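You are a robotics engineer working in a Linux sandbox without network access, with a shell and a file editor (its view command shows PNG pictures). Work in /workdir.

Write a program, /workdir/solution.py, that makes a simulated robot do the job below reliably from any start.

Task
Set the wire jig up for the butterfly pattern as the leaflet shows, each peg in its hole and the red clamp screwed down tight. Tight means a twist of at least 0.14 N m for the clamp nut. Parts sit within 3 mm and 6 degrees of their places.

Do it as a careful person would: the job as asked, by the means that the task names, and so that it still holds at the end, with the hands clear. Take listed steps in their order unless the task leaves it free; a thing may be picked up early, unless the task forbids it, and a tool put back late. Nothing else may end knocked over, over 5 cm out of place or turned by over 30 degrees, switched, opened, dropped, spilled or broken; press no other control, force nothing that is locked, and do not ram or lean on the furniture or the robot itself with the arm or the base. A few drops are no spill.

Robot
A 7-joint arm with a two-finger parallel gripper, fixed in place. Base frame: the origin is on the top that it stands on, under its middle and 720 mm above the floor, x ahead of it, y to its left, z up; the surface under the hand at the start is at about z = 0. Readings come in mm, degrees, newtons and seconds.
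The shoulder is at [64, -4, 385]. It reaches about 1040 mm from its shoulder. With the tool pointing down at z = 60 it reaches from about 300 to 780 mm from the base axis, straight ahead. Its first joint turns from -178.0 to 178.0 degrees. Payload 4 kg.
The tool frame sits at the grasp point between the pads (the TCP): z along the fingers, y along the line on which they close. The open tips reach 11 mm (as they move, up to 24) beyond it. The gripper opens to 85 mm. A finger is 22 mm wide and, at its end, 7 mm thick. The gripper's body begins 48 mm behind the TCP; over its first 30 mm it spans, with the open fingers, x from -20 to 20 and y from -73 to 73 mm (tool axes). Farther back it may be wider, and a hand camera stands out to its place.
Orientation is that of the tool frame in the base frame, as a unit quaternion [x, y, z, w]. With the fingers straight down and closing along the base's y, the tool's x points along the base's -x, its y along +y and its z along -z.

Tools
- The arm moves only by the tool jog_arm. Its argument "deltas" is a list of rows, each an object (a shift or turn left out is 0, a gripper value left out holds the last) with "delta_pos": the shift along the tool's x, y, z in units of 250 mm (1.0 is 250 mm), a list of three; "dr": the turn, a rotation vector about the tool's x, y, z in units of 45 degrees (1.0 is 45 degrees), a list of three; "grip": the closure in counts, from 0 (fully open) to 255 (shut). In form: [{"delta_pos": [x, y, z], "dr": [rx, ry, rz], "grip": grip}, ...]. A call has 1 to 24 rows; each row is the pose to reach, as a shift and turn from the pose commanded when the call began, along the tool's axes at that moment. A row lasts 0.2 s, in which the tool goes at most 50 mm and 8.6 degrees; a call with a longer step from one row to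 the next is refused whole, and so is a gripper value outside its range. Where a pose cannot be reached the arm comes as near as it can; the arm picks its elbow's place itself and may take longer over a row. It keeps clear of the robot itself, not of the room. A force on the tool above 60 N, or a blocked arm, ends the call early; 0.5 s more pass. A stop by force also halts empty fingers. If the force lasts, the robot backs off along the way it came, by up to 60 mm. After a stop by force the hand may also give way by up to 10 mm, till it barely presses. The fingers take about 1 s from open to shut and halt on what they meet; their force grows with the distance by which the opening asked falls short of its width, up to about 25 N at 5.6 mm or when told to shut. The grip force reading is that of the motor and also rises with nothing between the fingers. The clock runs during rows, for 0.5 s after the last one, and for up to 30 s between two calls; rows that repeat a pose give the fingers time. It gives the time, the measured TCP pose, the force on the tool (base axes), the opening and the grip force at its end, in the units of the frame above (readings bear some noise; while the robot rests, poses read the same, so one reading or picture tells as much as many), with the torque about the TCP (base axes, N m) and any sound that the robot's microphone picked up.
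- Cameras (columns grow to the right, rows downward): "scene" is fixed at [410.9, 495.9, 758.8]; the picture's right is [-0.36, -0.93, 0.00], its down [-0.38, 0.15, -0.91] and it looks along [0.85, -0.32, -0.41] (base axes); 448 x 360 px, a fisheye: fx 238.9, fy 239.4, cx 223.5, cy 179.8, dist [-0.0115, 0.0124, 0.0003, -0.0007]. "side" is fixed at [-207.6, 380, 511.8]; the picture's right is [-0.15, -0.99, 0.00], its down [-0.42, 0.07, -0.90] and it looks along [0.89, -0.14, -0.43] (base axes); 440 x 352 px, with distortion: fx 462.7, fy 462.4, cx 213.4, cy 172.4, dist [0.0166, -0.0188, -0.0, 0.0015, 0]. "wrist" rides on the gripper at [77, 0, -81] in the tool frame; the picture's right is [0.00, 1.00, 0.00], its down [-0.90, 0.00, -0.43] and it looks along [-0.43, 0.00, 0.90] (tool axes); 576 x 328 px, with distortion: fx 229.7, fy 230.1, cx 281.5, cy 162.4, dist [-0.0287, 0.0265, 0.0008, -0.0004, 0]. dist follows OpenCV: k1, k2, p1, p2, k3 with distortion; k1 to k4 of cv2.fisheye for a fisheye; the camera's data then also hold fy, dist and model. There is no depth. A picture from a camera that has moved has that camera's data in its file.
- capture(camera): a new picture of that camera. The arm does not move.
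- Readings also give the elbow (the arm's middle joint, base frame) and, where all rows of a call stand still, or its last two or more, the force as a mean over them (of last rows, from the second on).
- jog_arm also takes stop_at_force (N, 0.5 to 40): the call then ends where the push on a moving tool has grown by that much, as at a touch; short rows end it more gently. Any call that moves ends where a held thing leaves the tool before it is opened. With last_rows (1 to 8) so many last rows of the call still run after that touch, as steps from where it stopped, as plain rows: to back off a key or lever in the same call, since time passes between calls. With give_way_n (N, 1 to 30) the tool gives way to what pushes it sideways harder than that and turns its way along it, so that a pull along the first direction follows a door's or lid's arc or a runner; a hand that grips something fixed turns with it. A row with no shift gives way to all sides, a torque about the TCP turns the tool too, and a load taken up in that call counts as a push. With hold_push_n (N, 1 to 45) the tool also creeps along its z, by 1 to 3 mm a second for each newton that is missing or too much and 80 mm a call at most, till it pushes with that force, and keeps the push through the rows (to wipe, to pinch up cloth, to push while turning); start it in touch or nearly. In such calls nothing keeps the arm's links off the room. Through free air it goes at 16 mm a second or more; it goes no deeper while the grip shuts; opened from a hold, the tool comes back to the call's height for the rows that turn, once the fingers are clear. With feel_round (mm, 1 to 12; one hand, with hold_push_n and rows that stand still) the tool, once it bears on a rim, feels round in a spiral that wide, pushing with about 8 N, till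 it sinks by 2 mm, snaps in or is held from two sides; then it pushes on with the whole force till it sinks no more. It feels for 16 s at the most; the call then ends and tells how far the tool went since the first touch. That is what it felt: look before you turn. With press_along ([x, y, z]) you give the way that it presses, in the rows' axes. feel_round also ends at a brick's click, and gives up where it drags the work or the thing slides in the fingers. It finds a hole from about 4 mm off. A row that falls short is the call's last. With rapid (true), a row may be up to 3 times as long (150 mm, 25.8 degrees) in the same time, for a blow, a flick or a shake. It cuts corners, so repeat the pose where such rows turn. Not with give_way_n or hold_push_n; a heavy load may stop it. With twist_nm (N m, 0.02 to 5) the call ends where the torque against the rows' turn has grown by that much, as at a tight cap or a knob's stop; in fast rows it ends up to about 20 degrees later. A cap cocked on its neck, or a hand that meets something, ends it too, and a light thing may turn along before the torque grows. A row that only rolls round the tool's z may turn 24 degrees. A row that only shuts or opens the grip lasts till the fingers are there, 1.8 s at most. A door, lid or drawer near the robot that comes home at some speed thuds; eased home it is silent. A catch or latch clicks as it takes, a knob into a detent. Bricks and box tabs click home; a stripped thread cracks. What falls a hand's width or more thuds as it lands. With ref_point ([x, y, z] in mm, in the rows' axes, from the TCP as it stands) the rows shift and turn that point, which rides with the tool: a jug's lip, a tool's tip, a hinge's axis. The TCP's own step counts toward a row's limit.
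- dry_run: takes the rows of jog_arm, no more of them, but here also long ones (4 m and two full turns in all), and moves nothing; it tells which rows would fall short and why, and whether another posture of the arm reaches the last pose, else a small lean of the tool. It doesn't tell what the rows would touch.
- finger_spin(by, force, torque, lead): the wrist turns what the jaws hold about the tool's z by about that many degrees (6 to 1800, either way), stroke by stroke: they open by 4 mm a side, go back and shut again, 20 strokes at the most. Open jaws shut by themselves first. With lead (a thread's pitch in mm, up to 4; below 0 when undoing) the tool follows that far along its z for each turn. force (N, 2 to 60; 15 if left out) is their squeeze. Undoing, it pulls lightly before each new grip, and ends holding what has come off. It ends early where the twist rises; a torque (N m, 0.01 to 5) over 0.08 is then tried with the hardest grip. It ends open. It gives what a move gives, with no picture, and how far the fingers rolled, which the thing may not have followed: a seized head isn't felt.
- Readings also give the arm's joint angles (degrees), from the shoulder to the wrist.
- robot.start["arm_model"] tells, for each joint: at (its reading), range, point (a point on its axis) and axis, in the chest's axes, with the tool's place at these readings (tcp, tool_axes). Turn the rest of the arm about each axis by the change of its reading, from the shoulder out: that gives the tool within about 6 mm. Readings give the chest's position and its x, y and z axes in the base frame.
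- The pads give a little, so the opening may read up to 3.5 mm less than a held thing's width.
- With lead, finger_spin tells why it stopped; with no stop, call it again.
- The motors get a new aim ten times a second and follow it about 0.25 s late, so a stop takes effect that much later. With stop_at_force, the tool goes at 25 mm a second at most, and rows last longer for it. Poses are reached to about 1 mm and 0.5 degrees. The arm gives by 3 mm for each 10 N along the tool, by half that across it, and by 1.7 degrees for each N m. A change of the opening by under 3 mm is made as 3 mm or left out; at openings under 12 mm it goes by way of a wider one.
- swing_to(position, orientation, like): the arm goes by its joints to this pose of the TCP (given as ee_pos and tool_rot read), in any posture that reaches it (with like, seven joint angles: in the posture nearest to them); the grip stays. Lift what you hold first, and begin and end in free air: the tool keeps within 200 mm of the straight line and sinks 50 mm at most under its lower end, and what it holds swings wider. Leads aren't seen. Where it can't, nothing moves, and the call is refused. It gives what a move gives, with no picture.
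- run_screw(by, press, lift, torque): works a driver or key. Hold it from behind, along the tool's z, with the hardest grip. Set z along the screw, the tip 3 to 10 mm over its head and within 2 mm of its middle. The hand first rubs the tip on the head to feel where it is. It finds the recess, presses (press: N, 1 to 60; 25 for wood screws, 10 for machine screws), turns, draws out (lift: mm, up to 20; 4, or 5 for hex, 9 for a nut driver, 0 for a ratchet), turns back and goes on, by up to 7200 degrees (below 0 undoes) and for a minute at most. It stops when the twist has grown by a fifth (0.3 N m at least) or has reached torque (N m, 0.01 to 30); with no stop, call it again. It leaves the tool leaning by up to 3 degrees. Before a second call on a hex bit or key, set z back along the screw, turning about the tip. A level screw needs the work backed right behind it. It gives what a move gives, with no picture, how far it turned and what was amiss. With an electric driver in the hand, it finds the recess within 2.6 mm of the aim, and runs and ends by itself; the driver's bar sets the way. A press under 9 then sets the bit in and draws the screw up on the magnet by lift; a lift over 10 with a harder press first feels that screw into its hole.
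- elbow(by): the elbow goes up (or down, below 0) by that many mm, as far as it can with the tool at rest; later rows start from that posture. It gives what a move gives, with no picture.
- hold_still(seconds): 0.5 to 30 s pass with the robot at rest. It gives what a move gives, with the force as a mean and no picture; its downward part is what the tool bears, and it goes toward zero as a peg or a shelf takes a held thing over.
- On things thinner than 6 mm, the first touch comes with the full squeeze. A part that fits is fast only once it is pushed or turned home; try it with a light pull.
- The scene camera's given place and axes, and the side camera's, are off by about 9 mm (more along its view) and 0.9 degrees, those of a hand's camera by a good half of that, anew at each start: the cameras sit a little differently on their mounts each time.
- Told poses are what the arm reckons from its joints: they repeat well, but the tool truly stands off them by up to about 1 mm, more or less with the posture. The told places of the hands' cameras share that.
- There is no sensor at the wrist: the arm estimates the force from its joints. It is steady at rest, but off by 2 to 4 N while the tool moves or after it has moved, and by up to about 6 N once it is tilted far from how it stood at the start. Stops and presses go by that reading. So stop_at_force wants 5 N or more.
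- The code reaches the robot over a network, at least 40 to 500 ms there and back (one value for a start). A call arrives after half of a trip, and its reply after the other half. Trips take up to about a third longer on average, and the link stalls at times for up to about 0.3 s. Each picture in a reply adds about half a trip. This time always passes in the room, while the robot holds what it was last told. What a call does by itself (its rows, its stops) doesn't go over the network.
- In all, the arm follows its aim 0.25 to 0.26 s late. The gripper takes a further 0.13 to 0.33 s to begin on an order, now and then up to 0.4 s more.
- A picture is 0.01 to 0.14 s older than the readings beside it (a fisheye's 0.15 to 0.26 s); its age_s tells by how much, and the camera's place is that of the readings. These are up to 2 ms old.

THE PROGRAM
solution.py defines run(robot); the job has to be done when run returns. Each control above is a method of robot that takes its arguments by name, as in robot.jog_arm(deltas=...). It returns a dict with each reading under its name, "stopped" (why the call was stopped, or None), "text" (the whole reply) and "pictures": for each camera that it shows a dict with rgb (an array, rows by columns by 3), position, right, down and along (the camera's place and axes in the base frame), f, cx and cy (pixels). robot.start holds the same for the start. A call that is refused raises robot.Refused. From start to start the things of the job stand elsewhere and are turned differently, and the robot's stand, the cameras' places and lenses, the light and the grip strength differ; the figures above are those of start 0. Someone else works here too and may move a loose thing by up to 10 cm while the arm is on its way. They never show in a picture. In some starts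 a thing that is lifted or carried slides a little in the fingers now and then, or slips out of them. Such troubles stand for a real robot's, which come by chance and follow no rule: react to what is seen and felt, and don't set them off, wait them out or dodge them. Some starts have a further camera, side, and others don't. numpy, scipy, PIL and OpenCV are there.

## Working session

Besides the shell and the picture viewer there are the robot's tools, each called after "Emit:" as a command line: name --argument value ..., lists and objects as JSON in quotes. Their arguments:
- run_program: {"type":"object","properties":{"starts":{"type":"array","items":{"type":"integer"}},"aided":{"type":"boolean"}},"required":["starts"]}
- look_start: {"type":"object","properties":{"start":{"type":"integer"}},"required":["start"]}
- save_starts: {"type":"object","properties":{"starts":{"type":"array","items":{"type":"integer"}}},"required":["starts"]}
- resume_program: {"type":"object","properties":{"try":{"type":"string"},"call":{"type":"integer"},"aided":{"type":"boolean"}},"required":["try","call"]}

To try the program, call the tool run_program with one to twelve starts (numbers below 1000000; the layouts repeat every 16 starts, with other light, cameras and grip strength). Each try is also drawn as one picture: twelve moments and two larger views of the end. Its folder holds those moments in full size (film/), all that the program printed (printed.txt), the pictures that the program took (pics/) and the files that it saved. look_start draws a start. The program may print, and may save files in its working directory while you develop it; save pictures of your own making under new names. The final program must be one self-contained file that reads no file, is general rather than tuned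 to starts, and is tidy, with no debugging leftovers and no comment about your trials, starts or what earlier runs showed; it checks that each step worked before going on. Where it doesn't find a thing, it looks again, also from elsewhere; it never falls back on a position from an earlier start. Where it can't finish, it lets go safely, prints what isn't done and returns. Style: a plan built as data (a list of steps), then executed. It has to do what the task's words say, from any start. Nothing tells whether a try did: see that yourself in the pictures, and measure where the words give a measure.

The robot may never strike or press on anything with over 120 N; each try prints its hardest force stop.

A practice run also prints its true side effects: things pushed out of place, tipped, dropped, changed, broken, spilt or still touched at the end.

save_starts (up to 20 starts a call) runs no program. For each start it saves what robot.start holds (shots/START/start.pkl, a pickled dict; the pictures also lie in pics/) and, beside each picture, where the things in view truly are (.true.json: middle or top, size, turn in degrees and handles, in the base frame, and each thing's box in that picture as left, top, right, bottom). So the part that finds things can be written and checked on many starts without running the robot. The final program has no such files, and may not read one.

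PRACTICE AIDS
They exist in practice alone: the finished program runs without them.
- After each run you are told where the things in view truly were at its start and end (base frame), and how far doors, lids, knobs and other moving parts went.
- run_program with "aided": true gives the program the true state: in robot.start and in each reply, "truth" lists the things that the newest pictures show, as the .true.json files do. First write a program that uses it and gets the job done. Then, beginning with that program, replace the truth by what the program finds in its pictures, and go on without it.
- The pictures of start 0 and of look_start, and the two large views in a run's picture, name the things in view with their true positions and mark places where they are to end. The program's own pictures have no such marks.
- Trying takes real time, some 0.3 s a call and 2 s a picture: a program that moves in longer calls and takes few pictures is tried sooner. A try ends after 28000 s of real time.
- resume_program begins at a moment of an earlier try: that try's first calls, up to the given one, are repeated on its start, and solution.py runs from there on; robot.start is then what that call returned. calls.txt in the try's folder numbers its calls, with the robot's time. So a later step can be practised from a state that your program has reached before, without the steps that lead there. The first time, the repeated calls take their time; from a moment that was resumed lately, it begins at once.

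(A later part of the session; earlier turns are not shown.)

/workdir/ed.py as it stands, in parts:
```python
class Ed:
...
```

```bash
cd /workdir && cat src/e_plan.py
```

```text
# ---------------------------------------------------------------------------------------------------- planning grips

LEAFLET_HEIGHT, LEAFLET_SLOPE = 280.0, 2.5
NEARNESS_COSTS = (100, 50, 20, 8)               # of passing 0, 1, 2 and 3 mm from something
GAP_COSTS = {14: 0, 9: 10, 5: 35}               # by how much the open fingers stand wider than the part
SLIDES, RISES = range(-14, 15, 2), (0, 3, 6)    # of the hand, from a centred and deep grip
SLIGHT_LEANS, ALL_LEANS = range(-26, 27, 2), range(-60, 61, 5)
DROP = 7.0                                      # from so high at most a part may be let onto the felt
CHEAP, ROUNDABOUT, HOPELESS = 130, 250, 500     # costs of ways


class Relief:
    """How high things stand on and around the board, in cells of 1 mm."""

    def __init__(self, board, half, plate, views, parts):
        self.board, self.half = board, half
        self.cells = flat_grid(*half + 30, 1)
        points = board.place(self.cells)
        self.inset = np.min(half - np.abs(self.cells[..., :2]), axis=-1)
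        covered = cv2.medianBlur(np.uint8(paint_seen(views, 'felt', points) < 0.5), 5)
        racks = cv2.morphologyEx(covered, cv2.MORPH_OPEN, np.ones((37, 37))) > 0
        height = np.select([self.inset < -8, racks & (self.inset > 6)], [TABLE, RACK], FELT)
        on_plate = plate.local(points)[..., :2]
        height[np.all(np.abs(on_plate - PLATE_MIDDLE) <= PLATE_HALF, axis=-1)] = 0
        height[np.all(np.abs(on_plate - STUD) < (19, 3), axis=-1)] = STUD_TOP / 3
        height[apart(on_plate, STUD) < 4] = STUD_TOP
        height += plate.p[2]
        for part in parts:
            hull = part.pose.place(part.kind.hull)
            footprint = cv2.convexHull(np.int32(np.transpose(self.index(hull))[:, ::-1]))
            under = cv2.fillConvexPoly(np.zeros(height.shape, np.uint8), footprint, 1) > 0
            height[under] = np.maximum(height[under], hull[:, 2].max())
        self.heights = np.dstack([cv2.dilate(height, cv2.getStructuringElement(cv2.MORPH_ELLIPSE, (2 * r + 1,) * 2))
                                  for r in range(len(NEARNESS_COSTS))])

    def index(self, points):
        index = np.round(self.board.local(points) - self.cells[0, 0]).astype(int)
        return tuple(np.clip(index[..., axis], 0, self.cells.shape[axis] - 1) for axis in (0, 1))

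    def leaflet(self, points):
        """The height of the leaflet at the points. It leans back from the board's edge opposite the stud."""
        behind = -self.half[1] - self.board.local(points)[..., 1]
        return self.board.p[2] + TABLE - FELT + np.clip(LEAFLET_SLOPE * behind, 0, LEAFLET_HEIGHT)

    def crowding(self, places, points):
        """The cost of how near a body, given as points about its place, comes to things at each of the places."""
        lowest = points + places[np.argmin(places[:, 2])]
        top = np.maximum(self.leaflet(lowest) + 40, self.heights[..., 0].max())
        points = places[:, None] + points[lowest[:, 2] < top]
        heights = np.maximum(self.heights[self.index(points)], self.leaflet(points)[..., None])
        depths = np.max(heights - points[..., 2:], axis=1, initial=0)
        return np.minimum(depths / 2, 1) @ NEARNESS_COSTS + 20 * depths[:, 0]

    def free_spots(self, count):
        """Roomy places on bare felt. Those far from the base come first, since the hand can lean most there."""
        bare = (self.heights[..., 0] < self.board.p[2] + 1) & (self.inset > 0)
        room = cv2.distanceTransform(np.uint8(bare), cv2.DIST_L2, 5)
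        worth = np.where(room > 20, room + apart(self.board.place(self.cells), 0) / 12, -np.inf)
        spots = []
        while len(spots) < count and worth.max() > -np.inf:
            cell = self.cells.reshape(-1, 3)[np.argmax(worth)]
            spots.append(self.board.place(cell))
            worth[apart(self.cells, cell) < 80] = -np.inf
        return spots


@dataclass
class Line:
    """A level line along which the fingers can close on a part."""
    heading: float
    span: float             # the part's size between the fingers
    middle: np.ndarray
    contact: np.ndarray     # points that the pads should cover
    cost: float = 0.0
    square: bool = True     # whether the part keeps its pose when it is squeezed


@dataclass
class Grasp:
    hand: Pose
    held: Pose              # the part's pose in the hand's frame
    lean: float
    span: float
    opening: float
    square: bool
    cost: float


@dataclass
class Way:
    grasp: Grasp
    put: Pose               # the hand's pose for putting the part down
    cost: float
    direct: bool = True


def axis_points(find, length):
    return find.pose.place(np.outer(np.linspace(-0.475, 0.475, 20), length * UP))


def square_lines(find):
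    kind, middle, R = find.kind, find.pose.p, find.pose.R
    contact = axis_points(find, kind.height)
    if not kind.round:
        return [Line(heading(R[:, axis]), span, middle, contact, cost + 200 * abs(R[2, axis]))
                for axis, span, cost in ((1, kind.width, 0), (0, kind.length, 40)) if abs(R[2, axis]) < 0.7]
    if find.flat:
        return [Line(angle, kind.width, middle, contact) for angle in range(0, 180, 15)]
    lines = [Line(heading(R[:, 2]) + 90, kind.width, middle, contact)]
    if abs(R[2, 2]) < 0.1:
        middle = find.pose.place(-kind.shank / 2 * UP)
        end_face = middle + np.outer(np.linspace(-2, 2, 5), UP)
        lines.append(Line(heading(R[:, 2]), kind.height + kind.shank, middle, end_face, 40))
    return lines


def oblique_lines(find):
    hull = find.kind.hull @ find.pose.R.T
    lines = []
    for angle in range(0, 180, 10):
        way = hand_axes(angle)[:, 0]
        low, high = (hull @ way).min(), (hull @ way).max()
        lines.append(Line(angle, high - low, find.pose.p + (low + high) / 2 * way, axis_points(find, find.kind.height),
                          cost=130 if find.flat else 30, square=False))
    return lines


def laid_on_side(find):
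    """Whether a part is to lie on its side when it is laid on the felt, as a peg must, or else flat."""
    return bool(find.kind.shank) or not find.flat


def layings(find, grasp):
    """The leans at which a held part can be laid down, each with the part's heading from the hand's."""
    if not grasp.square:
        return [(grasp.lean, 0)]
    side = laid_on_side(find)
    leans = grasp.lean, wrapped(heading([-grasp.held.R[2, 2], grasp.held.R[0, 2]]) + 90, 180)
    turned = [(lean, hand_axes(0, lean) @ grasp.held.R) for lean in leans if abs(lean) <= 60.5]
    return [(lean, heading(R[:, 2 * side])) for lean, R in turned if abs(abs(R[2, 2]) - (not side)) < 0.05]


class Planner:
    """Chooses how to take a part and how to hold the hand when putting it down."""

    def __init__(self, arm, relief, failed):
        self.arm, self.relief, self.failed = arm, relief, failed

    def stance_cost(self, hand):
        twist = wrapped(heading(hand.R[:, 1]) + 90 - self.arm.bearing(hand.p))
        return 0.15 * abs(twist) + 4 * self.arm.strain(hand)

    def grasps_along(self, find, line, facing, lean):
        """The grasps of a part with the hand turned one way."""
        R, tip = hand_axes(facing, lean), finger_reach(line.span)
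        centred = line.middle - (tip - 7) * R[:, 2]
        floor = find.pose.p[2] - find.drop + (2.5 if find.flat else 1.3)
        centred[2] = max(centred[2], floor - tip * R[2, 2] + FINGER_HALF * abs(R[2, 0]))
        cost = self.stance_cost(Pose(centred, R)) + line.cost + 0.7 * abs(lean)
        if cost > HOPELESS:
            return
        offsets = np.array(list(product(SLIDES, RISES)))
        places = centred + offsets @ [hand_axes(facing)[:, 0], UP]
        x, _, z = np.moveaxis((line.contact - places[:, None]) @ R, -1, 0)
        hold = np.mean((np.abs(x) < FINGER_HALF - 1) & (z < tip - 0.5), axis=1)
        costs = cost + 60 * np.maximum(0, 0.7 - hold) + np.abs(offsets) @ [2 if find.flat else 0.5, 4]
        for other in self.failed:
            costs += 60 * (np.linalg.norm(places - other.p, axis=1) < 5) * (np.trace(R.T @ other.R) > 2.95)
        places, costs = places[hold > 0.3], costs[hold > 0.3]
        if not len(places):
            return
        by_gap = [costs + gap_cost + self.relief.crowding(places, hand_points(round(line.span) + gap) @ R.T)
                  for gap, gap_cost in GAP_COSTS.items()]
        for place, cost, choice in zip(places, np.min(by_gap, axis=0), np.argmin(by_gap, axis=0)):
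            if cost < min(HOPELESS, np.min(by_gap) + 40):
                hand, opening = Pose(place, R), line.span + list(GAP_COSTS)[choice]
                yield Grasp(hand, hand.inverse().times(find.pose), lean, line.span, opening, line.square, cost)

    def grasps(self, find, lines, leans):
        """The possible grasps of a part, cheapest first."""
        return sorted((grasp for line, side, lean in product(lines, (90, -90), leans)
                       for grasp in self.grasps_along(find, line, line.heading + side, lean)), key=lambda g: g.cost)

    def cheapest(self, grasps, puts_for, limit=HOPELESS):
        """The best way to take a part with one of the grasps and to put it down, or None."""
        best = None
        for grasp in grasps:
            if grasp.cost >= limit:
                break
            for middle, facing, lean in puts_for(grasp):
                R = hand_axes(facing, lean)
                put = Pose(middle - R @ grasp.held.p, R)
                cost = grasp.cost + self.stance_cost(put) + 0.3 * abs(lean)
                if cost < limit:
                    cost += self.relief.crowding(put.p[None], hand_points(round(grasp.span) + 10) @ R.T)[0]
                if cost < limit:
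                    best, limit = Way(grasp, put, cost), cost
        return best

    def to_seat(self, find, seat, limit=HOPELESS):
        """A way to take a part straight to its seat, turning it upright about the line of the grip."""
        def puts_for(grasp):
            axis = grasp.held.R[:, 2]
            lean = heading([-axis[2], axis[0]])
            lean = lean if find.kind.shank else wrapped(lean, 180)
            first = heading(seat.R[:, 0]) + (0 if grasp.span == find.kind.width else 90)
            if abs(axis[1]) < 0.5 and abs(lean) <= 60.5:
                yield from ((seat.p, first + by, lean) for by in range(0, 360, 15 if find.kind.round else 180))

        grasps = self.grasps(find, square_lines(find), SLIGHT_LEANS if find.flat else ALL_LEANS)
        return self.cheapest(grasps, puts_for, limit)

    def by_way_of_felt(self, find, seat, limit):
        """A way to lay a part down on bare felt so that it can go to its seat from there."""
        grasps = [grasp for grasp in self.grasps(find, square_lines(find), ALL_LEANS) if layings(find, grasp)][:600]
        best = None
        for spot, direction in product(self.relief.free_spots(3), range(-90, 270, 45)):
            R = turn((direction + 90) * UP) @ turn(90 * AHEAD) if laid_on_side(find) else turn(direction * UP)
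            there = Find(find.kind, Pose(spot, R))
            there.pose = there.pose.raised(there.drop)

            def puts_for(grasp):
                return ((there.pose.p + DROP * UP, direction - by, lean) for lean, by in layings(find, grasp))

            first = self.cheapest(grasps, puts_for, limit - 80)
            second = first and self.to_seat(there, seat, limit - 40 - first.cost)
            if second:
                limit = first.cost + 40 + second.cost
                best = Way(first.grasp, first.put, limit, direct=False)
        return best

    def into_the_open(self, find, limit):
        """A way to get hold of an awkward part anyhow and to lay it on bare felt."""
        middles = [spot + (find.drop + DROP) * UP for spot in self.relief.free_spots(2)]

        def puts_for(grasp):
            return product(middles, range(0, 360, 30), [lean for lean, _ in layings(find, grasp)])

        grasps = self.grasps(find, square_lines(find) + oblique_lines(find), ALL_LEANS)
        way = self.cheapest(grasps, puts_for, limit - ROUNDABOUT)
        return way and Way(way.grasp, way.put, way.cost + ROUNDABOUT, direct=False)

    def best_way(self, find, seat):
        """The best way to bring a part to its seat or nearer to it, or None."""
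        best = self.to_seat(find, seat)
        if not best or best.cost > CHEAP:
            best = self.by_way_of_felt(find, seat, best.cost if best else HOPELESS) or best
        if not best or best.cost > ROUNDABOUT:
            best = self.into_the_open(find, best.cost if best else HOPELESS + ROUNDABOUT) or best
        return best
```

```bash
cd /workdir && cat src/c_view.py src/d_parts.py
```

```text
# ---------------------------------------------------------------------------------------------------------- pictures

def told_camera(picture):
    axes = np.column_stack([picture['right'], picture['down'], picture['along']])
    return Pose(picture['position'], Rotation.from_matrix(axes).as_matrix())


def sample(image, pixels):
    """Interpolates an image at an array of pixels."""
    xy = np.clip(pixels, 0, np.array(image.shape[1::-1]) - 1.001)
    whole = xy.astype(int)
    x, y = whole[..., 0], whole[..., 1]
    a, b = np.moveaxis(xy - whole, -1, 0)
    if image.ndim == 3:
        a, b = a[..., None], b[..., None]
    upper, lower = (image[row, x] * (1 - a) + image[row, x + 1] * a for row in (y, y + 1))
    return upper * (1 - b) + lower * b


def above(value, limit, softness):
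    return np.clip(0.5 + (value - limit) / softness, 0, 1)


class View:
    """A picture of the hand camera, freed of its colour cast, with the camera's place."""

    def __init__(self, picture, fingertips, mount_error, cast):
        raw = picture['rgb'].astype(np.float32)
        self.glare = above(raw.min(axis=2), 238, 25)
        self.rgb = raw / (cast + (1 - cast) * self.glare[..., None]).astype(np.float32)
        self.lens = np.array([[picture['f'], 0, picture['cx']], [0, picture['fy'], picture['cy']], [0, 0, 1]])
        self.dist = np.array(picture['dist'], float)
        self.told = told_camera(picture)
        self.camera = self.told.changed(mount_error)
        self.tips = np.sort(self.pixels(fingertips), axis=0)

    def pixels(self, points):
        seen = self.camera.local(points)
        x, y = np.moveaxis(np.clip(seen[..., :2] / np.maximum(seen[..., 2:], 1.0), -2, 2), -1, 0)
        k1, k2, p1, p2, k3 = self.dist
        r2 = x * x + y * y
        scale = 1 + r2 * (k1 + r2 * (k2 + r2 * k3))
        u = x * scale + 2 * p1 * x * y + p2 * (r2 + 2 * x * x)
        v = y * scale + 2 * p2 * x * y + p1 * (r2 + 2 * y * y)
        return np.stack([u, v], -1) * np.diag(self.lens)[:2] + self.lens[:2, 2]

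    def on_plane(self, pixels, plane):
        """Where the rays of the pixels meet a frame's xy plane, in that frame."""
        flat = cv2.undistortPoints(np.array(pixels, float).reshape(-1, 1, 2), self.lens, self.dist)[:, 0]
        rays = np.c_[flat, np.ones(len(flat))] @ self.camera.R.T @ plane.R
        eye = plane.local(self.camera.p)
        return eye - rays * (eye[2] / np.minimum(rays[:, 2:], -0.05))

    def shows(self, pixels, margin=2):
        return np.all((pixels >= margin) & (pixels < np.array(self.rgb.shape[1::-1]) - margin), axis=-1)

    def shows_clear(self, pixels):
        """Whether pixels lie in the picture and clear of the fingers: above them or between them."""
        (left, top), (right, _) = self.tips
        return self.shows(pixels) & ((pixels[..., 1] < top) | (pixels[..., 0] > left) & (pixels[..., 0] < right))

    def colours(self, points):
        return sample(self.rgb, self.pixels(points))

    @cached_property
    def paints(self):
        """For each colour of the kit, how well each pixel matches it, from 0 to 1."""
        r, g, b = np.moveaxis(np.log(cv2.GaussianBlur(self.rgb, (0, 0), 0.7) + 6), -1, 0)
        bright, red, blue = (r + g + b) / 3, r - g, b - g
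        pale = above(-abs(blue + 0.06), -0.13, 0.08) * above(-abs(red - 0.04), -0.1, 0.04) * above(bright, 3.8, 0.4)
        creamy = np.maximum(above(cv2.blur(red / 2 - blue, (3, 3)), 0.035, 0.05), 0.15 + 0.45 * self.glare)
        around = cv2.medianBlur(np.uint8(bright * 40), 15).astype(np.float32) / 40
        unmarked = above(cv2.erode(bright, np.ones((3, 3))) - around, -0.45, 0.3)
        return {'white': pale * creamy * unmarked,
                'blue': above(blue - red, 0.25, 0.15) * above(blue, 0.1, 0.1),
                'brass': above(-blue, 0.48, 0.12) * above(-red, -0.6, 0.1),
                'red': above(red, 0.52, 0.15) * above(blue, -0.45, 0.1),
                'felt': above(-red, 0.04, 0.04) * above(-blue, 0.08, 0.06) * above(blue, -0.36, 0.06)}

    @cached_property
    def edges(self):
        """For each pixel, the doubled angle of the gradient, as a vector that is 1 long on the ridge of a clear edge."""
        red, green, blue = np.moveaxis(cv2.GaussianBlur(self.rgb, (0, 0), 0.8), -1, 0)
        grey = (red + green + blue) / 3
        channels = np.dstack([grey, 1.5 * (red - green), 1.5 * (blue - green)])
        gx, gy = (cv2.Sobel(channels, cv2.CV_32F, *order, scale=1 / 8) for order in ((1, 0), (0, 1)))
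        xx, yy, xy = (gx * gx).sum(2), (gy * gy).sum(2), (gx * gy).sum(2)
        peak = cv2.dilate(xx + yy, np.ones((5, 5))) + (0.015 * cv2.blur(grey, (7, 7)) + 0.7) ** 2
        return np.dstack([(xx - yy) / peak, 2 * xy / peak])

    @cached_property
    def spots(self):
        """The middles of small dark spots on a pale, colourless ground."""
        smooth = cv2.GaussianBlur(self.rgb, (0, 0), 0.6)
        grey = smooth.max(axis=2)
        ground = cv2.morphologyEx(grey, cv2.MORPH_CLOSE, cv2.getStructuringElement(cv2.MORPH_ELLIPSE, (25, 25)))
        depth = 1 - grey / np.maximum(ground, 1)
        dark = (depth > np.maximum(0.2, 0.55 * cv2.dilate(depth, np.ones((9, 9))))) & (ground > 35)
        _, labels, boxes, _ = cv2.connectedComponentsWithStats(dark.astype(np.uint8))
        spots = []
        for label, (x, y, w, h, area) in enumerate(boxes[1:], 1):
            roundish = 3 <= area <= 330 and 0.4 < w / h < 2.5 and area > 0.5 * w * h
            if not roundish or not self.shows(np.array([[x, y], [x + w, y + h]]), 3).all():
                continue
            window = np.s_[y - 3:y + h + 3, x - 3:x + w + 3]
            inside = cv2.dilate((labels[window] == label).astype(np.uint8), np.ones((3, 3))) > 0
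            around = np.median(smooth[window][~inside], axis=0)
            weight = np.clip(0.9 - grey[window] / max(around.max(), 1), 0, 0.6) * inside
            if around.min() > 0.75 * around.max() and around.max() > 35 and weight.any():
                rows, columns = np.indices(weight.shape)
                spots.append([x - 3 + np.average(columns, weights=weight), y - 3 + np.average(rows, weights=weight)])
        return np.reshape(spots, (-1, 2))


def paint_seen(views, paint, points, blur=1):
    """The best match of a colour at the points in any of the views."""
    best = np.zeros(points.shape[:-1])
    for view in views:
        pixels = view.pixels(points)
        best = np.maximum(best, sample(cv2.blur(view.paints[paint], (blur, blur)), pixels) * view.shows_clear(pixels))
    return best


# --------------------------------------------------------------------------------------------------------- the plate

def hole_places(cells):
    return np.c_[(cells - (np.array(GRID) - 1) / 2) * PITCH, np.zeros(len(cells))]


def fit_holes(view, plate):
    """Fits an endless grid of holes, starting from a guess. Gives the frame and the cells of the holes, or None."""
    if len(view.spots) < 10:
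        return None
    for slack in (4.0, 2.0, 1.0):
        seen = view.on_plane(view.spots, plate)
        cells = np.round(seen[:, :2] / PITCH + (np.array(GRID) - 1) / 2)
        places = hole_places(cells)
        good = (apart(seen, places) < slack) & (np.abs(places).max(axis=1) < 200)
        if good.sum() < 10 or np.ptp(cells[good], axis=0).min() < 2:
            return None
        fit = least_squares(lambda x: (view.pixels(plate.changed(x).place(places[good])) - view.spots[good]).ravel(),
                            np.zeros(6), loss='cauchy', f_scale=0.5 * slack)
        plate = plate.changed(fit.x)
    if plate.R[2, 2] < 0.997 or np.median(np.abs(fit.fun)) > 0.25:
        return None
    return plate, cells[good].astype(int)


def on_grid(cells, shift=(0, 0)):
    return np.all((cells >= shift) & (cells < np.add(shift, GRID)), axis=1)


def follow_plate(view, plate):
    """The plate's frame as this view shows it, if it is still about where it was, else None."""
    fit = fit_holes(view, plate)
    if fit and np.sum(~on_grid(fit[1])) <= 2 and np.linalg.norm(fit[0].p - plate.p) < 4:
        return fit[0]
    return None


def whole_grid(view, guess):
    """Fits the grid and shifts it by whole holes onto the plate, if the view leaves no doubt where that is."""
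    fit = fit_holes(view, guess)
    if not fit:
        return None
    plate, cells = fit
    shifts = list(product(range(-9, 10), repeat=2))
    counts = np.array([on_grid(cells, shift).sum() for shift in shifts])
    second, best = np.argsort(counts)[-2:]
    if counts[best] < max(22, counts[second] + 2):
        return None
    return Pose(plate.place(np.r_[shifts[best], 0] * PITCH), plate.R)


def stud_side_ahead(view, plate):
    """The plate has a wide margin on the stud's side; as far out on the other side there is felt."""
    strip = flat_grid(90, 4, 4).reshape(-1, 3)
    ahead, behind = (np.median(view.colours(plate.place(strip + [0, y, 0])), axis=0) for y in (88, -88))
    return behind[1] / behind.mean() - ahead[1] / ahead.mean() > 0.035 and ahead.sum() > behind.sum()


def find_plate(view, height):
    """The plate's frame from a view of all of it, given its rough height, or None."""
    if len(view.spots) < 22:
        return None
    flat = view.on_plane(view.spots, Pose(height * UP, np.eye(3)))[:, :2]
    spots = flat @ [1, 1j]

    def fitting(origin, stride, span):
        cells = (spots - origin) / stride
        return (abs(cells - np.round(cells)) < 0.17) & (abs(cells) < span), np.round(cells)

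    pairs = [(spots[i], spots[j] - spots[i]) for i, j in cKDTree(flat).query_pairs(1.25 * PITCH)]
    pairs = [pair for pair in pairs if abs(pair[1]) > 0.75 * PITCH]
    for origin, stride in sorted(pairs, key=lambda pair: -fitting(*pair, 3.3)[0].sum())[:8]:
        for span in (3.3, 6, 10):
            good, cells = fitting(origin, stride, span)
            stride, origin = np.linalg.lstsq(np.c_[cells[good], np.ones(good.sum())], spots[good], rcond=None)[0]
        hole = view.camera.p + (np.array([origin.real, origin.imag, height]) - view.camera.p) * PITCH / abs(stride)
        for quarter in range(4):
            R = turn((np.angle(stride, deg=True) + 90 * quarter) * UP)
            plate = whole_grid(view, Pose(hole - R @ hole_places(np.array([GRID]) // 2)[0], R))
            if plate and stud_side_ahead(view, plate):
                return plate
    return None


def calibrate(sightings):
    """From (view, plate) seen from several sides: the error of the camera's told mount, the plate, the misfit."""
    first = sightings[0][1]

    def misfit(x):
        offsets = [first.changed(x[6:]).inverse().times(view.told.changed(x[:6])).times(view.camera.inverse()).times(plate)
                   for view, plate in sightings]
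        return np.concatenate([np.r_[offset.p, 2 * turn_of(offset.R)] for offset in offsets] + [0.002 * x[:6]])

    fit = least_squares(misfit, np.zeros(12))
    return fit.x[:6], first.changed(fit.x[6:]), np.abs(fit.fun).max()


def colour_cast(sightings):
    """The camera's colour cast, from the bare metal between the holes."""
    between = [[x, y, 0] for x in (-70, -50, -10, 10, 50, 70) for y in (-40, -20, 20, 40)]
    colours = np.concatenate([view.colours(plate.place(between)) for view, plate in sightings])
    colours = colours[colours.max(axis=1) <= max(235, np.percentile(colours.max(axis=1), 15))]
    return np.median(colours / colours.mean(axis=1, keepdims=True), axis=0)


def find_board(views, plate):
    """The frame of the felt, turned like the plate, and half its size."""
    cells = flat_grid(420, 300, 4) + FELT * UP
    felt = np.uint8(paint_seen(views, 'felt', plate.place(cells), 3) > 0.5)
    felt[np.all(np.abs(cells[..., :2] - PLATE_MIDDLE) < np.add(PLATE_HALF, 20), axis=-1)] = 1
    _, labels = cv2.connectedComponents(cv2.morphologyEx(felt, cv2.MORPH_OPEN, np.ones((3, 3))))
    points = cells[labels == labels[labels.shape[0] // 2, labels.shape[1] // 2]]
    R = turn(wrapped(cv2.minAreaRect(np.float32(points[:, :2]))[2], 90) * UP)
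    low, high = (points @ R).min(axis=0), (points @ R).max(axis=0)
    return plate.times(Pose(R @ (low + high) / 2, R)), (high - low)[:2] / 2 + 4


# --------------------------------------------------------------------------------------------------------- the parts
# Outlines are worked out for N poses at once, from the eye's place in the part's frame. Each piece of one is: points
# (N, K, 3), the stretch of edge that each point stands for (N, K, 3), and whether the eye sees it (N, K).

def ring(middle, radius, angles):
    out = np.stack([np.cos(angles), np.sin(angles), 0 * angles], -1)
    return middle[:, None] + radius * out, np.cross(UP, out) * radius * np.diff(angles[:, :2])[:, None]


def cylinder_outline(eye, radius, height):
    facing = np.arctan2(eye[:, 1:2], eye[:, :1])
    flank = np.arccos(radius / np.maximum(np.hypot(eye[:, :1], eye[:, 1:2]), radius))
    cap = np.copysign(height / 2, eye[:, 2:]) * UP
    around = np.linspace(-np.pi, np.pi, 18, endpoint=False)
    yield *ring(cap, radius, facing + around), (np.abs(eye[:, 2:]) > height / 2) | (np.abs(around) < flank)
    yield *ring(-cap, radius, facing + flank * np.linspace(-0.87, 0.87, 8)), np.repeat(flank > 0, 8, axis=1)
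    sides = ring(0 * cap, radius, facing + flank * [-1, 1])[0]
    lines = np.concatenate([sides + z * height * UP for z in (-0.375, -0.125, 0.125, 0.375)], axis=1)
    yield lines, np.broadcast_to(height / 4 * UP, lines.shape), np.repeat(flank > 0, 8, axis=1)


def box_outline(eye, size):
    for axis, signs in product(range(3), product((1, -1), repeat=2)):
        count = max(2, round(size[axis] / 8))
        stretch = np.eye(3)[axis] * size[axis] / count
        middle = np.insert(signs, axis, 0) * size / 2
        line = np.broadcast_to(middle + np.outer(np.arange(count) - (count - 1) / 2, stretch), (len(eye), count, 3))
        seen = np.any((eye - middle) * middle > 0, axis=1, keepdims=True)
        yield line, np.broadcast_to(stretch, line.shape), np.repeat(seen, count, axis=1)


def body_outline(kind, eye):
    if kind.round:
        yield from cylinder_outline(eye, kind.width / 2, kind.height)
    else:
        yield from box_outline(eye, np.array([kind.length, kind.width, kind.height]))
    face = np.copysign(kind.height / 2, eye[:, 2:]) * UP
    angles = np.tile(np.linspace(0, 2 * np.pi, 8, endpoint=False), (len(eye), 1))
    for x, radius in kind.bores:
        yield *ring(face + x * AHEAD, radius, angles), np.repeat(np.abs(eye[:, 2:]) > kind.height, 8, axis=1)


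def shank_outline(kind, eye):
    middle = -(kind.height + kind.shank) / 2 * UP
    for points, stretches, seen in cylinder_outline(eye - middle, SHANK_RADIUS, kind.shank):
        points = points + middle
        rays = eye[:, None] - points
        at_head = points + rays * (-kind.height / 2 - points[..., 2:]) / np.maximum(rays[..., 2:], 1e-6)
        yield points, stretches, seen & (apart(at_head, 0) > kind.width / 2)


def traced(view, kind, places, axes, outline):
    """An outline in the picture at each pose: its pixels, how well edges run along it there, and its lengths."""
    eye = np.einsum('nji,nj->ni', axes, view.camera.p - places)
    points, stretches, seen = (np.concatenate(pieces, axis=1) for pieces in zip(*outline(kind, eye)))
    pixels, onward = (view.pixels(local @ axes.transpose(0, 2, 1) + places[:, None])
                      for local in (points, points + stretches / 10))
    dx, dy = np.moveaxis(onward - pixels, -1, 0) * 10
    length = np.hypot(dx, dy) + 1e-9
    edge = sample(view.edges, pixels)
    return pixels, (edge[..., 0] * (dy * dy - dx * dx) - edge[..., 1] * 2 * dx * dy) / length ** 2, length * seen


def paint_match(view, kind, pixels):
    """The share of the part's colour within an outline, and just outside it."""
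    angles = np.radians(np.arange(0, 360, 30))
    ways = np.c_[np.cos(angles), np.sin(angles)]
    rim = np.take_along_axis(pixels, np.argmax(pixels @ ways.T, axis=1)[..., None], axis=1)
    inner = np.concatenate([rim - 2.5 * ways, (rim + rim.mean(axis=1, keepdims=True)) / 2], axis=1)
    return (sample(view.paints[kind.paint], points).mean(axis=1) for points in (inner, rim + 2.5 * ways))


def likeness(views, kind, places, axes):
    """How well the part matches the views at each of the poses, from 0 to about 0.9."""
    total, count = np.zeros(len(places)), np.zeros(len(places))
    for view in views:
        shown = np.flatnonzero(view.shows_clear(view.pixels(places)))
        for first in range(0, len(shown), 3000):
            batch = shown[first:first + 3000]
            pixels, match, length = traced(view, kind, places[batch], axes[batch], body_outline)
            clear = length * view.shows_clear(pixels)
            edges = (match * clear).sum(1) / np.maximum(clear.sum(1), 1)
            inside, outside = paint_match(view, kind, pixels)
            weight = above(clear.sum(1) / length.sum(1), 0.8, 0.4)
            total[batch] += weight * (0.7 * edges * np.minimum(0.4 + inside, 1) + 0.3 * (inside - outside))
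            count[batch] += weight
    return total / np.maximum(count, 1)


def shank_likeness(views, kind, pose):
    """How well the views show a bare steel shank where a peg in this pose has it."""
    matched = shown = 0
    tip = pose.place(-(kind.height / 2 + kind.shank - 1) * UP)
    for view in views:
        pixels, match, length = traced(view, kind, pose.p[None], pose.R[None], shank_outline)
        clear = length * view.shows_clear(pixels)
        bare = 1 - 0.7 * paint_seen([view], kind.paint, tip, 3)
        matched, shown = matched + bare * (match * clear).sum(), shown + clear.sum()
    return matched / (shown + 20)


def stands_on_head(views, kind, pose):
    """Whether the views show a shank on the top of a standing peg, whose face is otherwise plain."""
    face = flat_grid(kind.width / 2, kind.width / 2, kind.width / 16).reshape(-1, 3)
    face = face[apart(face, 0) < 0.4 * kind.width] + np.copysign(kind.height / 2, pose.R[2, 2]) * UP
    plane = np.c_[face[:, :2], np.ones(len(face))]
    blemishes = []
    for view in views:
        pixels = view.pixels(pose.place(face))
        if view.shows_clear(pixels).all():
            sight = unit(pose.local(view.camera.p))
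            off_shank = np.min([apart(face + rise * sight / abs(sight[2]), 0) for rise in range(kind.shank)], axis=0)
            hidden, plain = off_shank < SHANK_RADIUS - 0.25, off_shank > min(4, np.percentile(off_shank, 75))
            colours = np.log(sample(view.rgb, pixels) + 6)
            odd = np.linalg.norm(colours - plane @ np.linalg.lstsq(plane[plain], colours[plain], rcond=None)[0], axis=1)
            blemishes.append(odd[hidden].mean() - odd[plain].mean())
    return sum(blemishes) > len(blemishes) * (0.06 if kind.paint == 'white' else 0.35)


@dataclass(eq=False)
class Find:
    kind: Kind
    pose: Pose
    score: float = 0.0

    @property
    def flat(self):
        """Whether its axis stands upright, either way up."""
        return abs(self.pose.R[2, 2]) > 0.985

    @property
    def drop(self):
        """How far its body reaches below its middle."""
        kind, upward = self.kind, np.abs(self.pose.R[2])
        if kind.round:
            return (upward[2] * kind.height + np.hypot(*upward[:2]) * kind.width) / 2
        return upward @ [kind.length, kind.width, kind.height] / 2

    @property
    def credible(self):
        return self.score > (0.27 if self.kind.paint == 'white' else 0.4)


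def refined(views, find, free_height=False, free_tilt=False):
    """Climbs from a find to the best match near it."""
    kind, pose = find.kind, find.pose
    shifts = [AHEAD, LEFT, UP] if free_height else [AHEAD, LEFT]
    if free_tilt:
        turns = pose.R.T[:2 if kind.round else 3]
    else:
        turns = [] if kind.round and find.flat else [UP]
    moves = [np.r_[v, 0, 0, 0] for v in shifts] + [np.r_[0, 0, 0, v] * 90 / max(kind.length, kind.height) for v in turns]
    steps = np.array([signs for signs in product((0, 1, -1), repeat=len(moves)) if np.count_nonzero(signs) < 4]) @ moves
    size = 1.6 if free_height else 0.8
    for _ in range(40):
        places, axes = pose.p + size * steps[:, :3], turn(size * steps[:, 3:]) @ pose.R
        scores = likeness(views, kind, places, axes)
        best = np.argmax(scores)
        if scores[best] > scores[0] + 1e-4:
            pose = Pose(places[best], axes[best])
        elif size > 0.15:
            size /= 2
        else:
            break
    return Find(kind, pose, scores[best])


def propped(views, find):
    """The better match of a part that leans on something, or None if it rests squarely."""
    tilts = [turn(angle * axis) for axis in np.eye(3)[:2] for angle in (25, -25)] + [np.eye(3)]
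    starts = (Find(find.kind, Pose(find.pose.p, find.pose.R @ tilt)) for tilt in tilts)
    best = max((refined(views, start, True, True) for start in starts), key=lambda f: f.score)
    upward = np.abs(best.pose.R[2])
    square = max(upward[2], np.hypot(*upward[:2]) if find.kind.round else upward[1]) > 0.985
    return None if square or best.score < find.score + 0.04 else best


def spot(views, kind, cells, orientations, most):
    """The best matches for a part with its middle at one of the cells, best first."""
    places = np.repeat(cells, len(orientations), axis=0)
    axes = np.tile(orientations, (len(cells), 1, 1))
    scores = likeness(views, kind, places, axes)
    finds = []
    while len(finds) < most and scores.max(initial=0) > 0.15:
        best = np.argmax(scores)
        finds.append(Find(kind, Pose(places[best], axes[best]), scores[best]))
        scores[apart(places, places[best]) < 0.8 * kind.width] = 0
    return finds


def spot_near(views, kind, pose, radius, free_height=False):
    """The best match for a part that stands about as expected."""
    finds = spot(views, kind, pose.p + flat_grid(radius, radius, 1.5).reshape(-1, 3), pose.R[None], 1)
    return refined(views, finds[0], free_height) if finds else Find(kind, pose)


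def resting_ways(kind):
    """The ways in which a part can rest, each as the height of its middle and its possible orientations."""
    headings = turn(np.outer(np.arange(0, 180, 15 if kind.round else 10), UP))
    upright = np.eye(3)[None] if kind.round else headings
    on_shank = [(kind.height / 2 + kind.shank, upright)] if kind.shank else []
    return [(kind.height / 2, upright), (kind.width / 2, headings @ turn(90 * AHEAD)), *on_shank]


def distinct(finds):
    """The finds, best first, without those that overlap a better one."""
    kept = []
    for find in sorted(finds, key=lambda f: -f.score):
        if all(apart(find.pose.p, other.pose.p) > 0.45 * (find.kind.width + other.kind.width) + 2
               for other in kept if other.kind.paint == find.kind.paint):
            kept.append(find)
    return kept
```

```bash
cd /workdir && cat src/z_dev.py; echo ------; cat x3.py; echo ------; cat x2.py; echo -----; cat ed.py lg.py t16.py; ls runs | tail -20; nproc
```

```text
# ---- development wrapper (not part of the final program)
import pickle as _pk, time as _tm, traceback as _tb, builtins as _bi
_log = open('log.txt', 'w'); _state = {'n': 0, 'clock': 0, 'depth': 0, 'truth': []}
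def _w(*a): _log.write('  ' * _state['depth'] + ' '.join(str(x) for x in a) + '\n'); _log.flush()
def print(*a):
    _w('##', *a)
    if not str(a[0]).startswith('Done') and not ('did not reach' in str(a[0]) and _state.get('prev','').startswith('DROP')): _bi.print(f"[{_state['clock']:.0f}s c{_state['n']}]", *a)
    _state['prev'] = str(a[0])
def _f(x):
    if isinstance(x, Find): return f"<{x.kind.name} {np.round(x.pose.p,1).tolist()} ax{np.round(x.pose.R[:,2],2).tolist()} s{x.score:.2f}>"
    if isinstance(x, Pose): return f"P{np.round(x.p,1).tolist()}h{heading(x.R[:,0]):.1f}"
    if isinstance(x, Grasp): return f"G({_f(x.hand)} lean{x.lean} span{x.span} open{x.opening} held{np.round(x.held.p,1).tolist()} c{x.cost:.0f})"
    if isinstance(x, Way): return f'W({_f(x.grasp)} put {_f(x.put)} c{x.cost:.0f} {x.direct})'
    if isinstance(x, View): return f"V{getattr(x,'n','')}"
    if isinstance(x, Kind): return x.name
    if isinstance(x, Step): return str(x)
    if isinstance(x, (list, tuple)): return '[' + ', '.join(_f(y) for y in x) + ']'
    if isinstance(x, np.ndarray): return str(np.round(x, 2).tolist()) if x.size < 8 else 'arr'
    if isinstance(x, (float, np.floating)): return f'{x:.2f}'
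    return str(x) if isinstance(x, (int, str, bool, np.bool_, type(None))) else ''
def _trace(owner, name):
    fn = owner[name] if isinstance(owner, dict) else getattr(owner, name)
    def g(*a, **k):
        _w(f"> {name} t{_state['clock']:.0f} c{_state['n']}", *[_f(x) for x in a]); _state['depth'] += 1; t = _tm.process_time()
        try: r = fn(*a, **k)
        finally: _state['depth'] -= 1
        _w(f'< {name} ({_tm.process_time()-t:.1f})', _f(r)); return r
    owner.__setitem__(name, g) if isinstance(owner, dict) else setattr(owner, name, g)
for _n in 'fit tighten search examine next_part take aim insert lower check sits spin survey find_plate_again set_down track_plate settled'.split(): _trace(Job, _n)
for _n in 'best_way by_way_of_felt into_the_open'.split(): _trace(Planner, _n)
for _n in 'spot_near calibrate find_board shank_likeness stands_on_head'.split(): _trace(globals(), _n)
_trace(Arm, 'feel_for_hole')
_view = Job.view
def _view2(self):
    v = _view(self); v.n = _state['n']
    _pk.dump({'pictures': _state['shot']['pictures'], 'truth': _state['shot'].get('truth', []), 'state': {k: x for k, x in self.arm.reading.items() if k != 'pictures'}, 'cal': (self.mount_error, self.cast),
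              'plate': self.plate and (self.plate.p, self.plate.R), 'board': self.board and (self.board[0].p, self.board[0].R, self.board[1]), 'done': [PLAN.index(s) for s in self.done]}, open(f'v{v.n:03d}.pkl', 'wb'))
    return v
Job.view = _view2
class _Proxy:
    def __init__(s, r): s._r = r; s.start = r.start; s.Refused = r.Refused
    def __getattr__(s, name):
        def g(**k):
            r = getattr(s._r, name)(**k); _state['n'] += 1
            if name == 'capture': _state['shot'] = r; _w(f". c{_state['n']} capture"); return r
            _state['clock'] = r.get('clock', 0)
            extra = {x: r[x] for x in r if 'sound' in x or 'heard' in x or 'rolled' in x or 'touch' in x}
            _w(f". c{_state['n']} t{_state['clock']} {name} {len(k.get('deltas', []))} {[x for x in k if x != 'deltas']} {r['ee_pos']} F{r['ft_force']} w{r['grip_width']} g{r['gripper_force']} j{np.round(r['joint angles']).astype(int).tolist()}", (r['stopped'] or '')[:70], extra or '')
            st = r['stopped'] or ''
            if st and not any(x in st for x in ('as was asked', 'it sank', 'rose to')): _bi.print(f"[{_state['clock']:.0f}s c{_state['n']}] STOP {st[:80]}")
            if 'feel_round' in k: _state['felt'] = _state.get('felt', 0) + 1
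            return r
        return g
_run = run
def run(robot):
    try: _run(_Proxy(robot))
    finally: _bi.print('felt', _state.get('felt', 0))
------
import random as _rnd
_dropped=set(); _aim=Job.aim; _P=0.45; _flipped=set()
def _aim2(self, step, held, axes):
    if self.load and step not in _dropped:
        _dropped.add(step); rnd=_rnd.Random(str(self.robot.start['pictures']['wrist']['rgb'].sum())+str(step))
        if rnd.random()<(_P if step.kind in (SMALL,MEDIUM) else 0.8):
            arm=self.arm; frac=rnd.choice([0,rnd.random(),rnd.random(),1])
            goal=self.over(Pose(self.seat(step).p-axes@held,axes).raised(40),arm.opening)
            path=[arm.pose]+arm.path(arm.pose,goal,20); k=round(frac*(len(path)-1))
            for _ in range(30):
                R=hand_axes(arm.bearing(path[k].p)+rnd.uniform(-80,80),rnd.choice([-1,1])*rnd.uniform(15,35))
                p=self.over(Pose(path[k].p,R),50)
                if arm.at_ease(p): break
            else: p=path[k]
            self.travel(p); arm.grip(min(85,self.load[1].span+10)); arm.grip(0)
            print(f'DROP {step.kind.name} at',np.round(self.plate.local(arm.pose.p)[:2]))
            return None
    return _aim(self, step, held, axes)
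Job.aim=_aim2
_co=Job.carry_out
def _co2(self,step):
    try: _co(self,step)
    except Stuck as e:
        print('STUCK',e); _state['stuck']=_state.get('stuck',0)+1
        if _state['stuck']>1: raise
Job.carry_out=_co2
_set=Job.settled
def _set2(self,views,find):
    f=_set(self,views,find)
    if f.kind.shank and not f.flat and not _flipped and np.linalg.norm(f.pose.p-getattr(self,'_last',0))>0:
        _flipped.add(f.kind); f.pose=f.pose.flipped(); print('FLIP',f.kind.name)
    return f
Job.settled=_set2
------
import random as _rnd
_dropped=set(); _aim=Job.aim; _P=0.6
def _aim2(self, step, held, axes):
    if self.load and step not in _dropped:
        _dropped.add(step); rnd=_rnd.Random(str(self.robot.start['pictures']['wrist']['rgb'].sum())+str(step))
        if rnd.random()<_P:
            arm=self.arm; frac=rnd.choice([0,0,rnd.random(),rnd.random(),1])
            goal=self.over(Pose(self.seat(step).p-axes@held,axes).raised(40),arm.opening)
            path=[arm.pose]+arm.path(arm.pose,goal,20); k=round(frac*(len(path)-1))
            arm.move(path[k],settle=1); arm.grip(min(85,self.load[1].span+10)); arm.grip(0)
            print(f'DROP {step.kind.name} at',np.round(self.plate.local(arm.pose.p)[:2]))
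            return None
    return _aim(self, step, held, axes)
Job.aim=_aim2
_co=Job.carry_out
def _co2(self,step):
    try: _co(self,step)
    except Stuck as e:
        print('STUCK',e); _state['stuck']=_state.get('stuck',0)+1
        if _state['stuck']>1: raise
Job.carry_out=_co2
-----
class Ed:
    def __init__(s,p): s.p='/workdir/src/'+p; s.s=open(s.p).read()
    def __call__(s,a,b):
        assert s.s.count(a)==1,(s.s.count(a),a)
        s.s=s.s.replace(a,b); open(s.p,'w').write(s.s)
import sys,re,glob
r=glob.glob('/workdir/runs/'+sys.argv[1])[0]; a,b=int(sys.argv[2]),int(sys.argv[3]); c=0
for l in open(r+'/log.txt'):
    m=re.search(r'\bc(\d+) ',l) if l.strip()[:1] in '.>' else None
    if m: c=int(m[1])
    if a<=c<=b:
        x=l.strip()
        if re.match(r'> (spot_near|shank|track|sits|search|settled|lower|next_part|to_|feel|spin|find_|set_down|aim)|< (examine|next_part|fit|insert|survey|find_|set_down|check|spin)|\. c\d+ capture',x): continue
        if x.startswith('.') and 'stop' not in x and 'feel' not in x and 'spin' not in x and len(sys.argv)<5: continue
        x=re.sub(r"\[('\w+',? ?)+\]|jog_arm |stopped in row|the force on the tool.*| j\[.*?\]|\(\d+\.\d\) |ax\[0.0, 0.0, 1.0\] |; the commanded.*",'',x)
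        print(x[:230])
# one line per take of a stray part, with the truth
from t14 import *
for tag in sys.argv[1:]:
  for run in sorted(glob.glob('runs/'+tag)):
    L=open(run+'/log.txt').read().split('\n'); print(run); views=None; vs=sorted(int(f[-7:-4]) for f in glob.glob(run+'/v*.pkl'))
    for i,l in enumerate(L):
        if re.search('## (DROP|FLIP|STUCK|No way|The .* does not)',l): print('   ',l.strip()[3:60])
        m=re.search(r'> take t\d+ c(\d+)  <(.*?) (\[.*?\]) ax(\[.*?\]) s(\S+)> G\(P(\[.*?\])h(\S+) lean(\S+) span(\S+) open(\S+) held(\[.*?\]) c(\d+)',l)
        if not m: continue
        c=int(m[1]); k=K[m[2]]; p=np.array(eval(m[3])); ax=np.array(eval(m[4]))
        j=next(n for n in range(i,len(L)) if '< take' in L[n]); ok=L[j].split()[-1]
        if ax[2]>.99 and ok=='True' and int(m[12])<25: continue
        d=load(run,f'v{max(v for v in vs if v<=c):03d}'); o=np.array([*d['plate'][0][:2],0])
        class V: truth=d['truth']
        mid=p-ax*k.shank/2; t=truth([V],k,mid)
        low=[x.split()[-1] for x in L[i:j] if '< lower' in x]; sp=[x.split()[-1][:-1] for x in L[i:j] if '< spot_near' in x]; w=re.findall(r' w(\S+) g(\S+)',''.join(L[i:j]))[-1:]
        print(f"  c{c} {k.name[:7]} {np.round(p-o).astype(int).tolist()} ax{ax.round(1).tolist()} s{m[5]} err",t and (mid-t['centre']).round().astype(int).tolist(),'tilt',t and t['tilt'],f"| h{float(m[7]):.0f} l{m[8]} sp{m[9]} o{m[10]} x{eval(m[11])[0]:.0f} c{m[12]} |",*sp,*low,*w[0],ok[0])
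012_start23
013_start23
014_start23
015_start1
015_start2
016_start1
017_start3
017_start4
017_start6
017_start7
018_start8
018_start9
019_start10
019_start11
019_start12
019_start14
020_start16
020_start17
020_start18
020_start19
2
```

```bash
cd /workdir && python3 - <<'EOF'
from ed import Ed
e=Ed('e_plan.py')
e("cost=130 if find.flat else 30, square=False))","cost=130 if find.flat and find.kind.shank else 30, square=False))")
EOF
grep -h "finger_spin" runs/017_start3/log.txt runs/019_start10/log.txt | cut -c1-260 | head -40; grep -h -i "spin" runs/017_start3/calls.txt | head
```

```text
    . c279 t545.2 finger_spin 0 ['by', 'force', 'torque', 'lead'] [483.7, 339.3, 81.6] F[1.4, 0.4, -0.9] w32.9 g0.0 j[62, 60, 42, 87, -48, 52, -165]  {'fingers rolled': 920.0}
    . c280 t617.1 finger_spin 0 ['by', 'force', 'torque', 'lead'] [484.3, 339.1, 80.2] F[0.5, 0.9, -0.4] w32.5 g0.0 j[61, 60, 41, 88, -48, 51, -165]  {'fingers rolled': 900.0}
    . c281 t656.5 finger_spin 0 ['by', 'force', 'torque', 'lead'] [483.9, 338.9, 79.9] F[1.7, 0.1, 0.1] w32.9 g0.1 j[53, 56, 26, 88, -33, 44, -110] the twist at the wrist rose to the torque asked for {'fingers rolled': 322.0}
    . c282 t670.5 finger_spin 0 ['by', 'force', 'torque', 'lead'] [484.2, 339.3, 79.8] F[0.5, 0.9, -0.3] w32.9 g0.0 j[57, 58, 33, 87, -40, 47, -140]  {'fingers rolled': 30.0}
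    . c283 t681.5 finger_spin 0 ['by', 'force', 'torque', 'lead'] [483.9, 339.1, 79.5] F[1.3, 0.0, -0.7] w32.9 g0.1 j[58, 58, 34, 88, -40, 47, -141] the twist at the wrist rose to the torque asked for {'fingers rolled': 2.0}
    . c419 t939.9 finger_spin 0 ['by', 'force', 'torque', 'lead'] [534.2, 240.0, 82.1] F[1.2, -1.1, 0.1] w32.5 g0.1 j[52, 60, 44, 90, -50, 51, -163]  {'fingers rolled': 920.0}
    . c420 t1012.2 finger_spin 0 ['by', 'force', 'torque', 'lead'] [534.6, 240.2, 79.7] F[-0.1, -0.9, -2.4] w32.5 g0.1 j[52, 61, 45, 90, -50, 51, -164]  {'fingers rolled': 900.0}
    . c421 t1052.2 finger_spin 0 ['by', 'force', 'torque', 'lead'] [534.2, 239.7, 78.0] F[0.0, 0.2, 0.4] w32.5 g0.0 j[44, 56, 28, 89, -34, 44, -105] the twist at the wrist rose to the torque asked for {'fingers rolled': 322.0}
    . c422 t1064.3 finger_spin 0 ['by', 'force', 'torque', 'lead'] [534.3, 240.1, 78.0] F[1.0, -0.2, -0.7] w32.5 g0.1 j[44, 56, 29, 89, -34, 44, -106] the twist at the wrist rose to the torque asked for {'fingers rolled': 1.0}
    . c423 t1076.2 finger_spin 0 ['by', 'force', 'torque', 'lead'] [534.2, 240.3, 77.9] F[-0.2, -0.9, -1.4] w32.5 g0.0 j[44, 56, 29, 89, -34, 44, -107] the twist at the wrist rose to the torque asked for {'fingers rolled': 0.0}
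279 545.2 s finger_spin
280 617.1 s finger_spin
281 656.5 s finger_spin
282 670.5 s finger_spin
283 681.5 s finger_spin
```

```bash
cd /workdir && grep -h "finger_spin" runs/*/log.txt | sed -E 's/.* j\[[^]]*\] //' | sed -E 's/[0-9.]+/N/g' | sort | uniq -c; for r in runs/01[5-9]* runs/020*; do echo -n "$r: "; grep -h "finger_spin" $r/log.txt | sed -E "s/.* j\[[^]]*\] //; s/the twist at the wrist rose to the torque asked for/ROSE/; s/\{'fingers rolled': //; s/\}//" | tr '\n' '|' | cut -c1-200; echo; done
```

```text
     40  {'fingers rolled': N}
      1 the grip shut on nothing {'fingers rolled': N}
    142 the jaws are shut, and hold nothing {'fingers rolled': N}
     36 the twist at the wrist rose to the torque asked for {'fingers rolled': N}
runs/015_start1:  930.0| 900.0|ROSE 322.0| 30.0| 30.0|ROSE 2.0| 30.0|ROSE 0.0|

runs/015_start2:  920.0| 900.0|ROSE 336.0| 30.0|ROSE 2.0|

runs/016_start1: ROSE 297.0|ROSE 2.0|ROSE 2.0|ROSE 2.0|ROSE 2.0| 30.0|ROSE 17.0|ROSE 2.0| 60.0|ROSE 2.0|

runs/017_start3:  920.0| 900.0|ROSE 322.0| 30.0|ROSE 2.0|

runs/017_start4:  920.0| 900.0|ROSE 336.0| 30.0| 90.0|ROSE 16.0| 30.0|ROSE 44.0|

runs/017_start6:  920.0| 900.0|ROSE 322.0| 30.0|ROSE 2.0|

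runs/017_start7:  920.0| 900.0|ROSE 322.0| 30.0|ROSE 8.0|

runs/018_start8:  920.0| 900.0|ROSE 333.0| 30.0|ROSE 44.0|

runs/018_start9:  920.0| 900.0|ROSE 322.0|ROSE 17.0|ROSE 1.0|

runs/019_start10:  920.0| 900.0|ROSE 322.0|ROSE 1.0|ROSE 0.0|

runs/019_start11:  920.0| 900.0|ROSE 322.0| 30.0|ROSE 11.0|

runs/019_start12:  920.0| 900.0|ROSE 322.0| 30.0|ROSE 2.0|

runs/019_start14:  920.0| 900.0|ROSE 333.0| 30.0|ROSE 25.0|

runs/020_start16: 
runs/020_start17: 
runs/020_start18: 
runs/020_start19: the grip shut on nothing 0.0|the jaws are shut, and hold nothing 0.0|the jaws are shut, and hold nothing 0.0|the jaws are shut, and hold nothing 0.0|the jaws are shut, and hold nothing 0.0|the jaws ar
```

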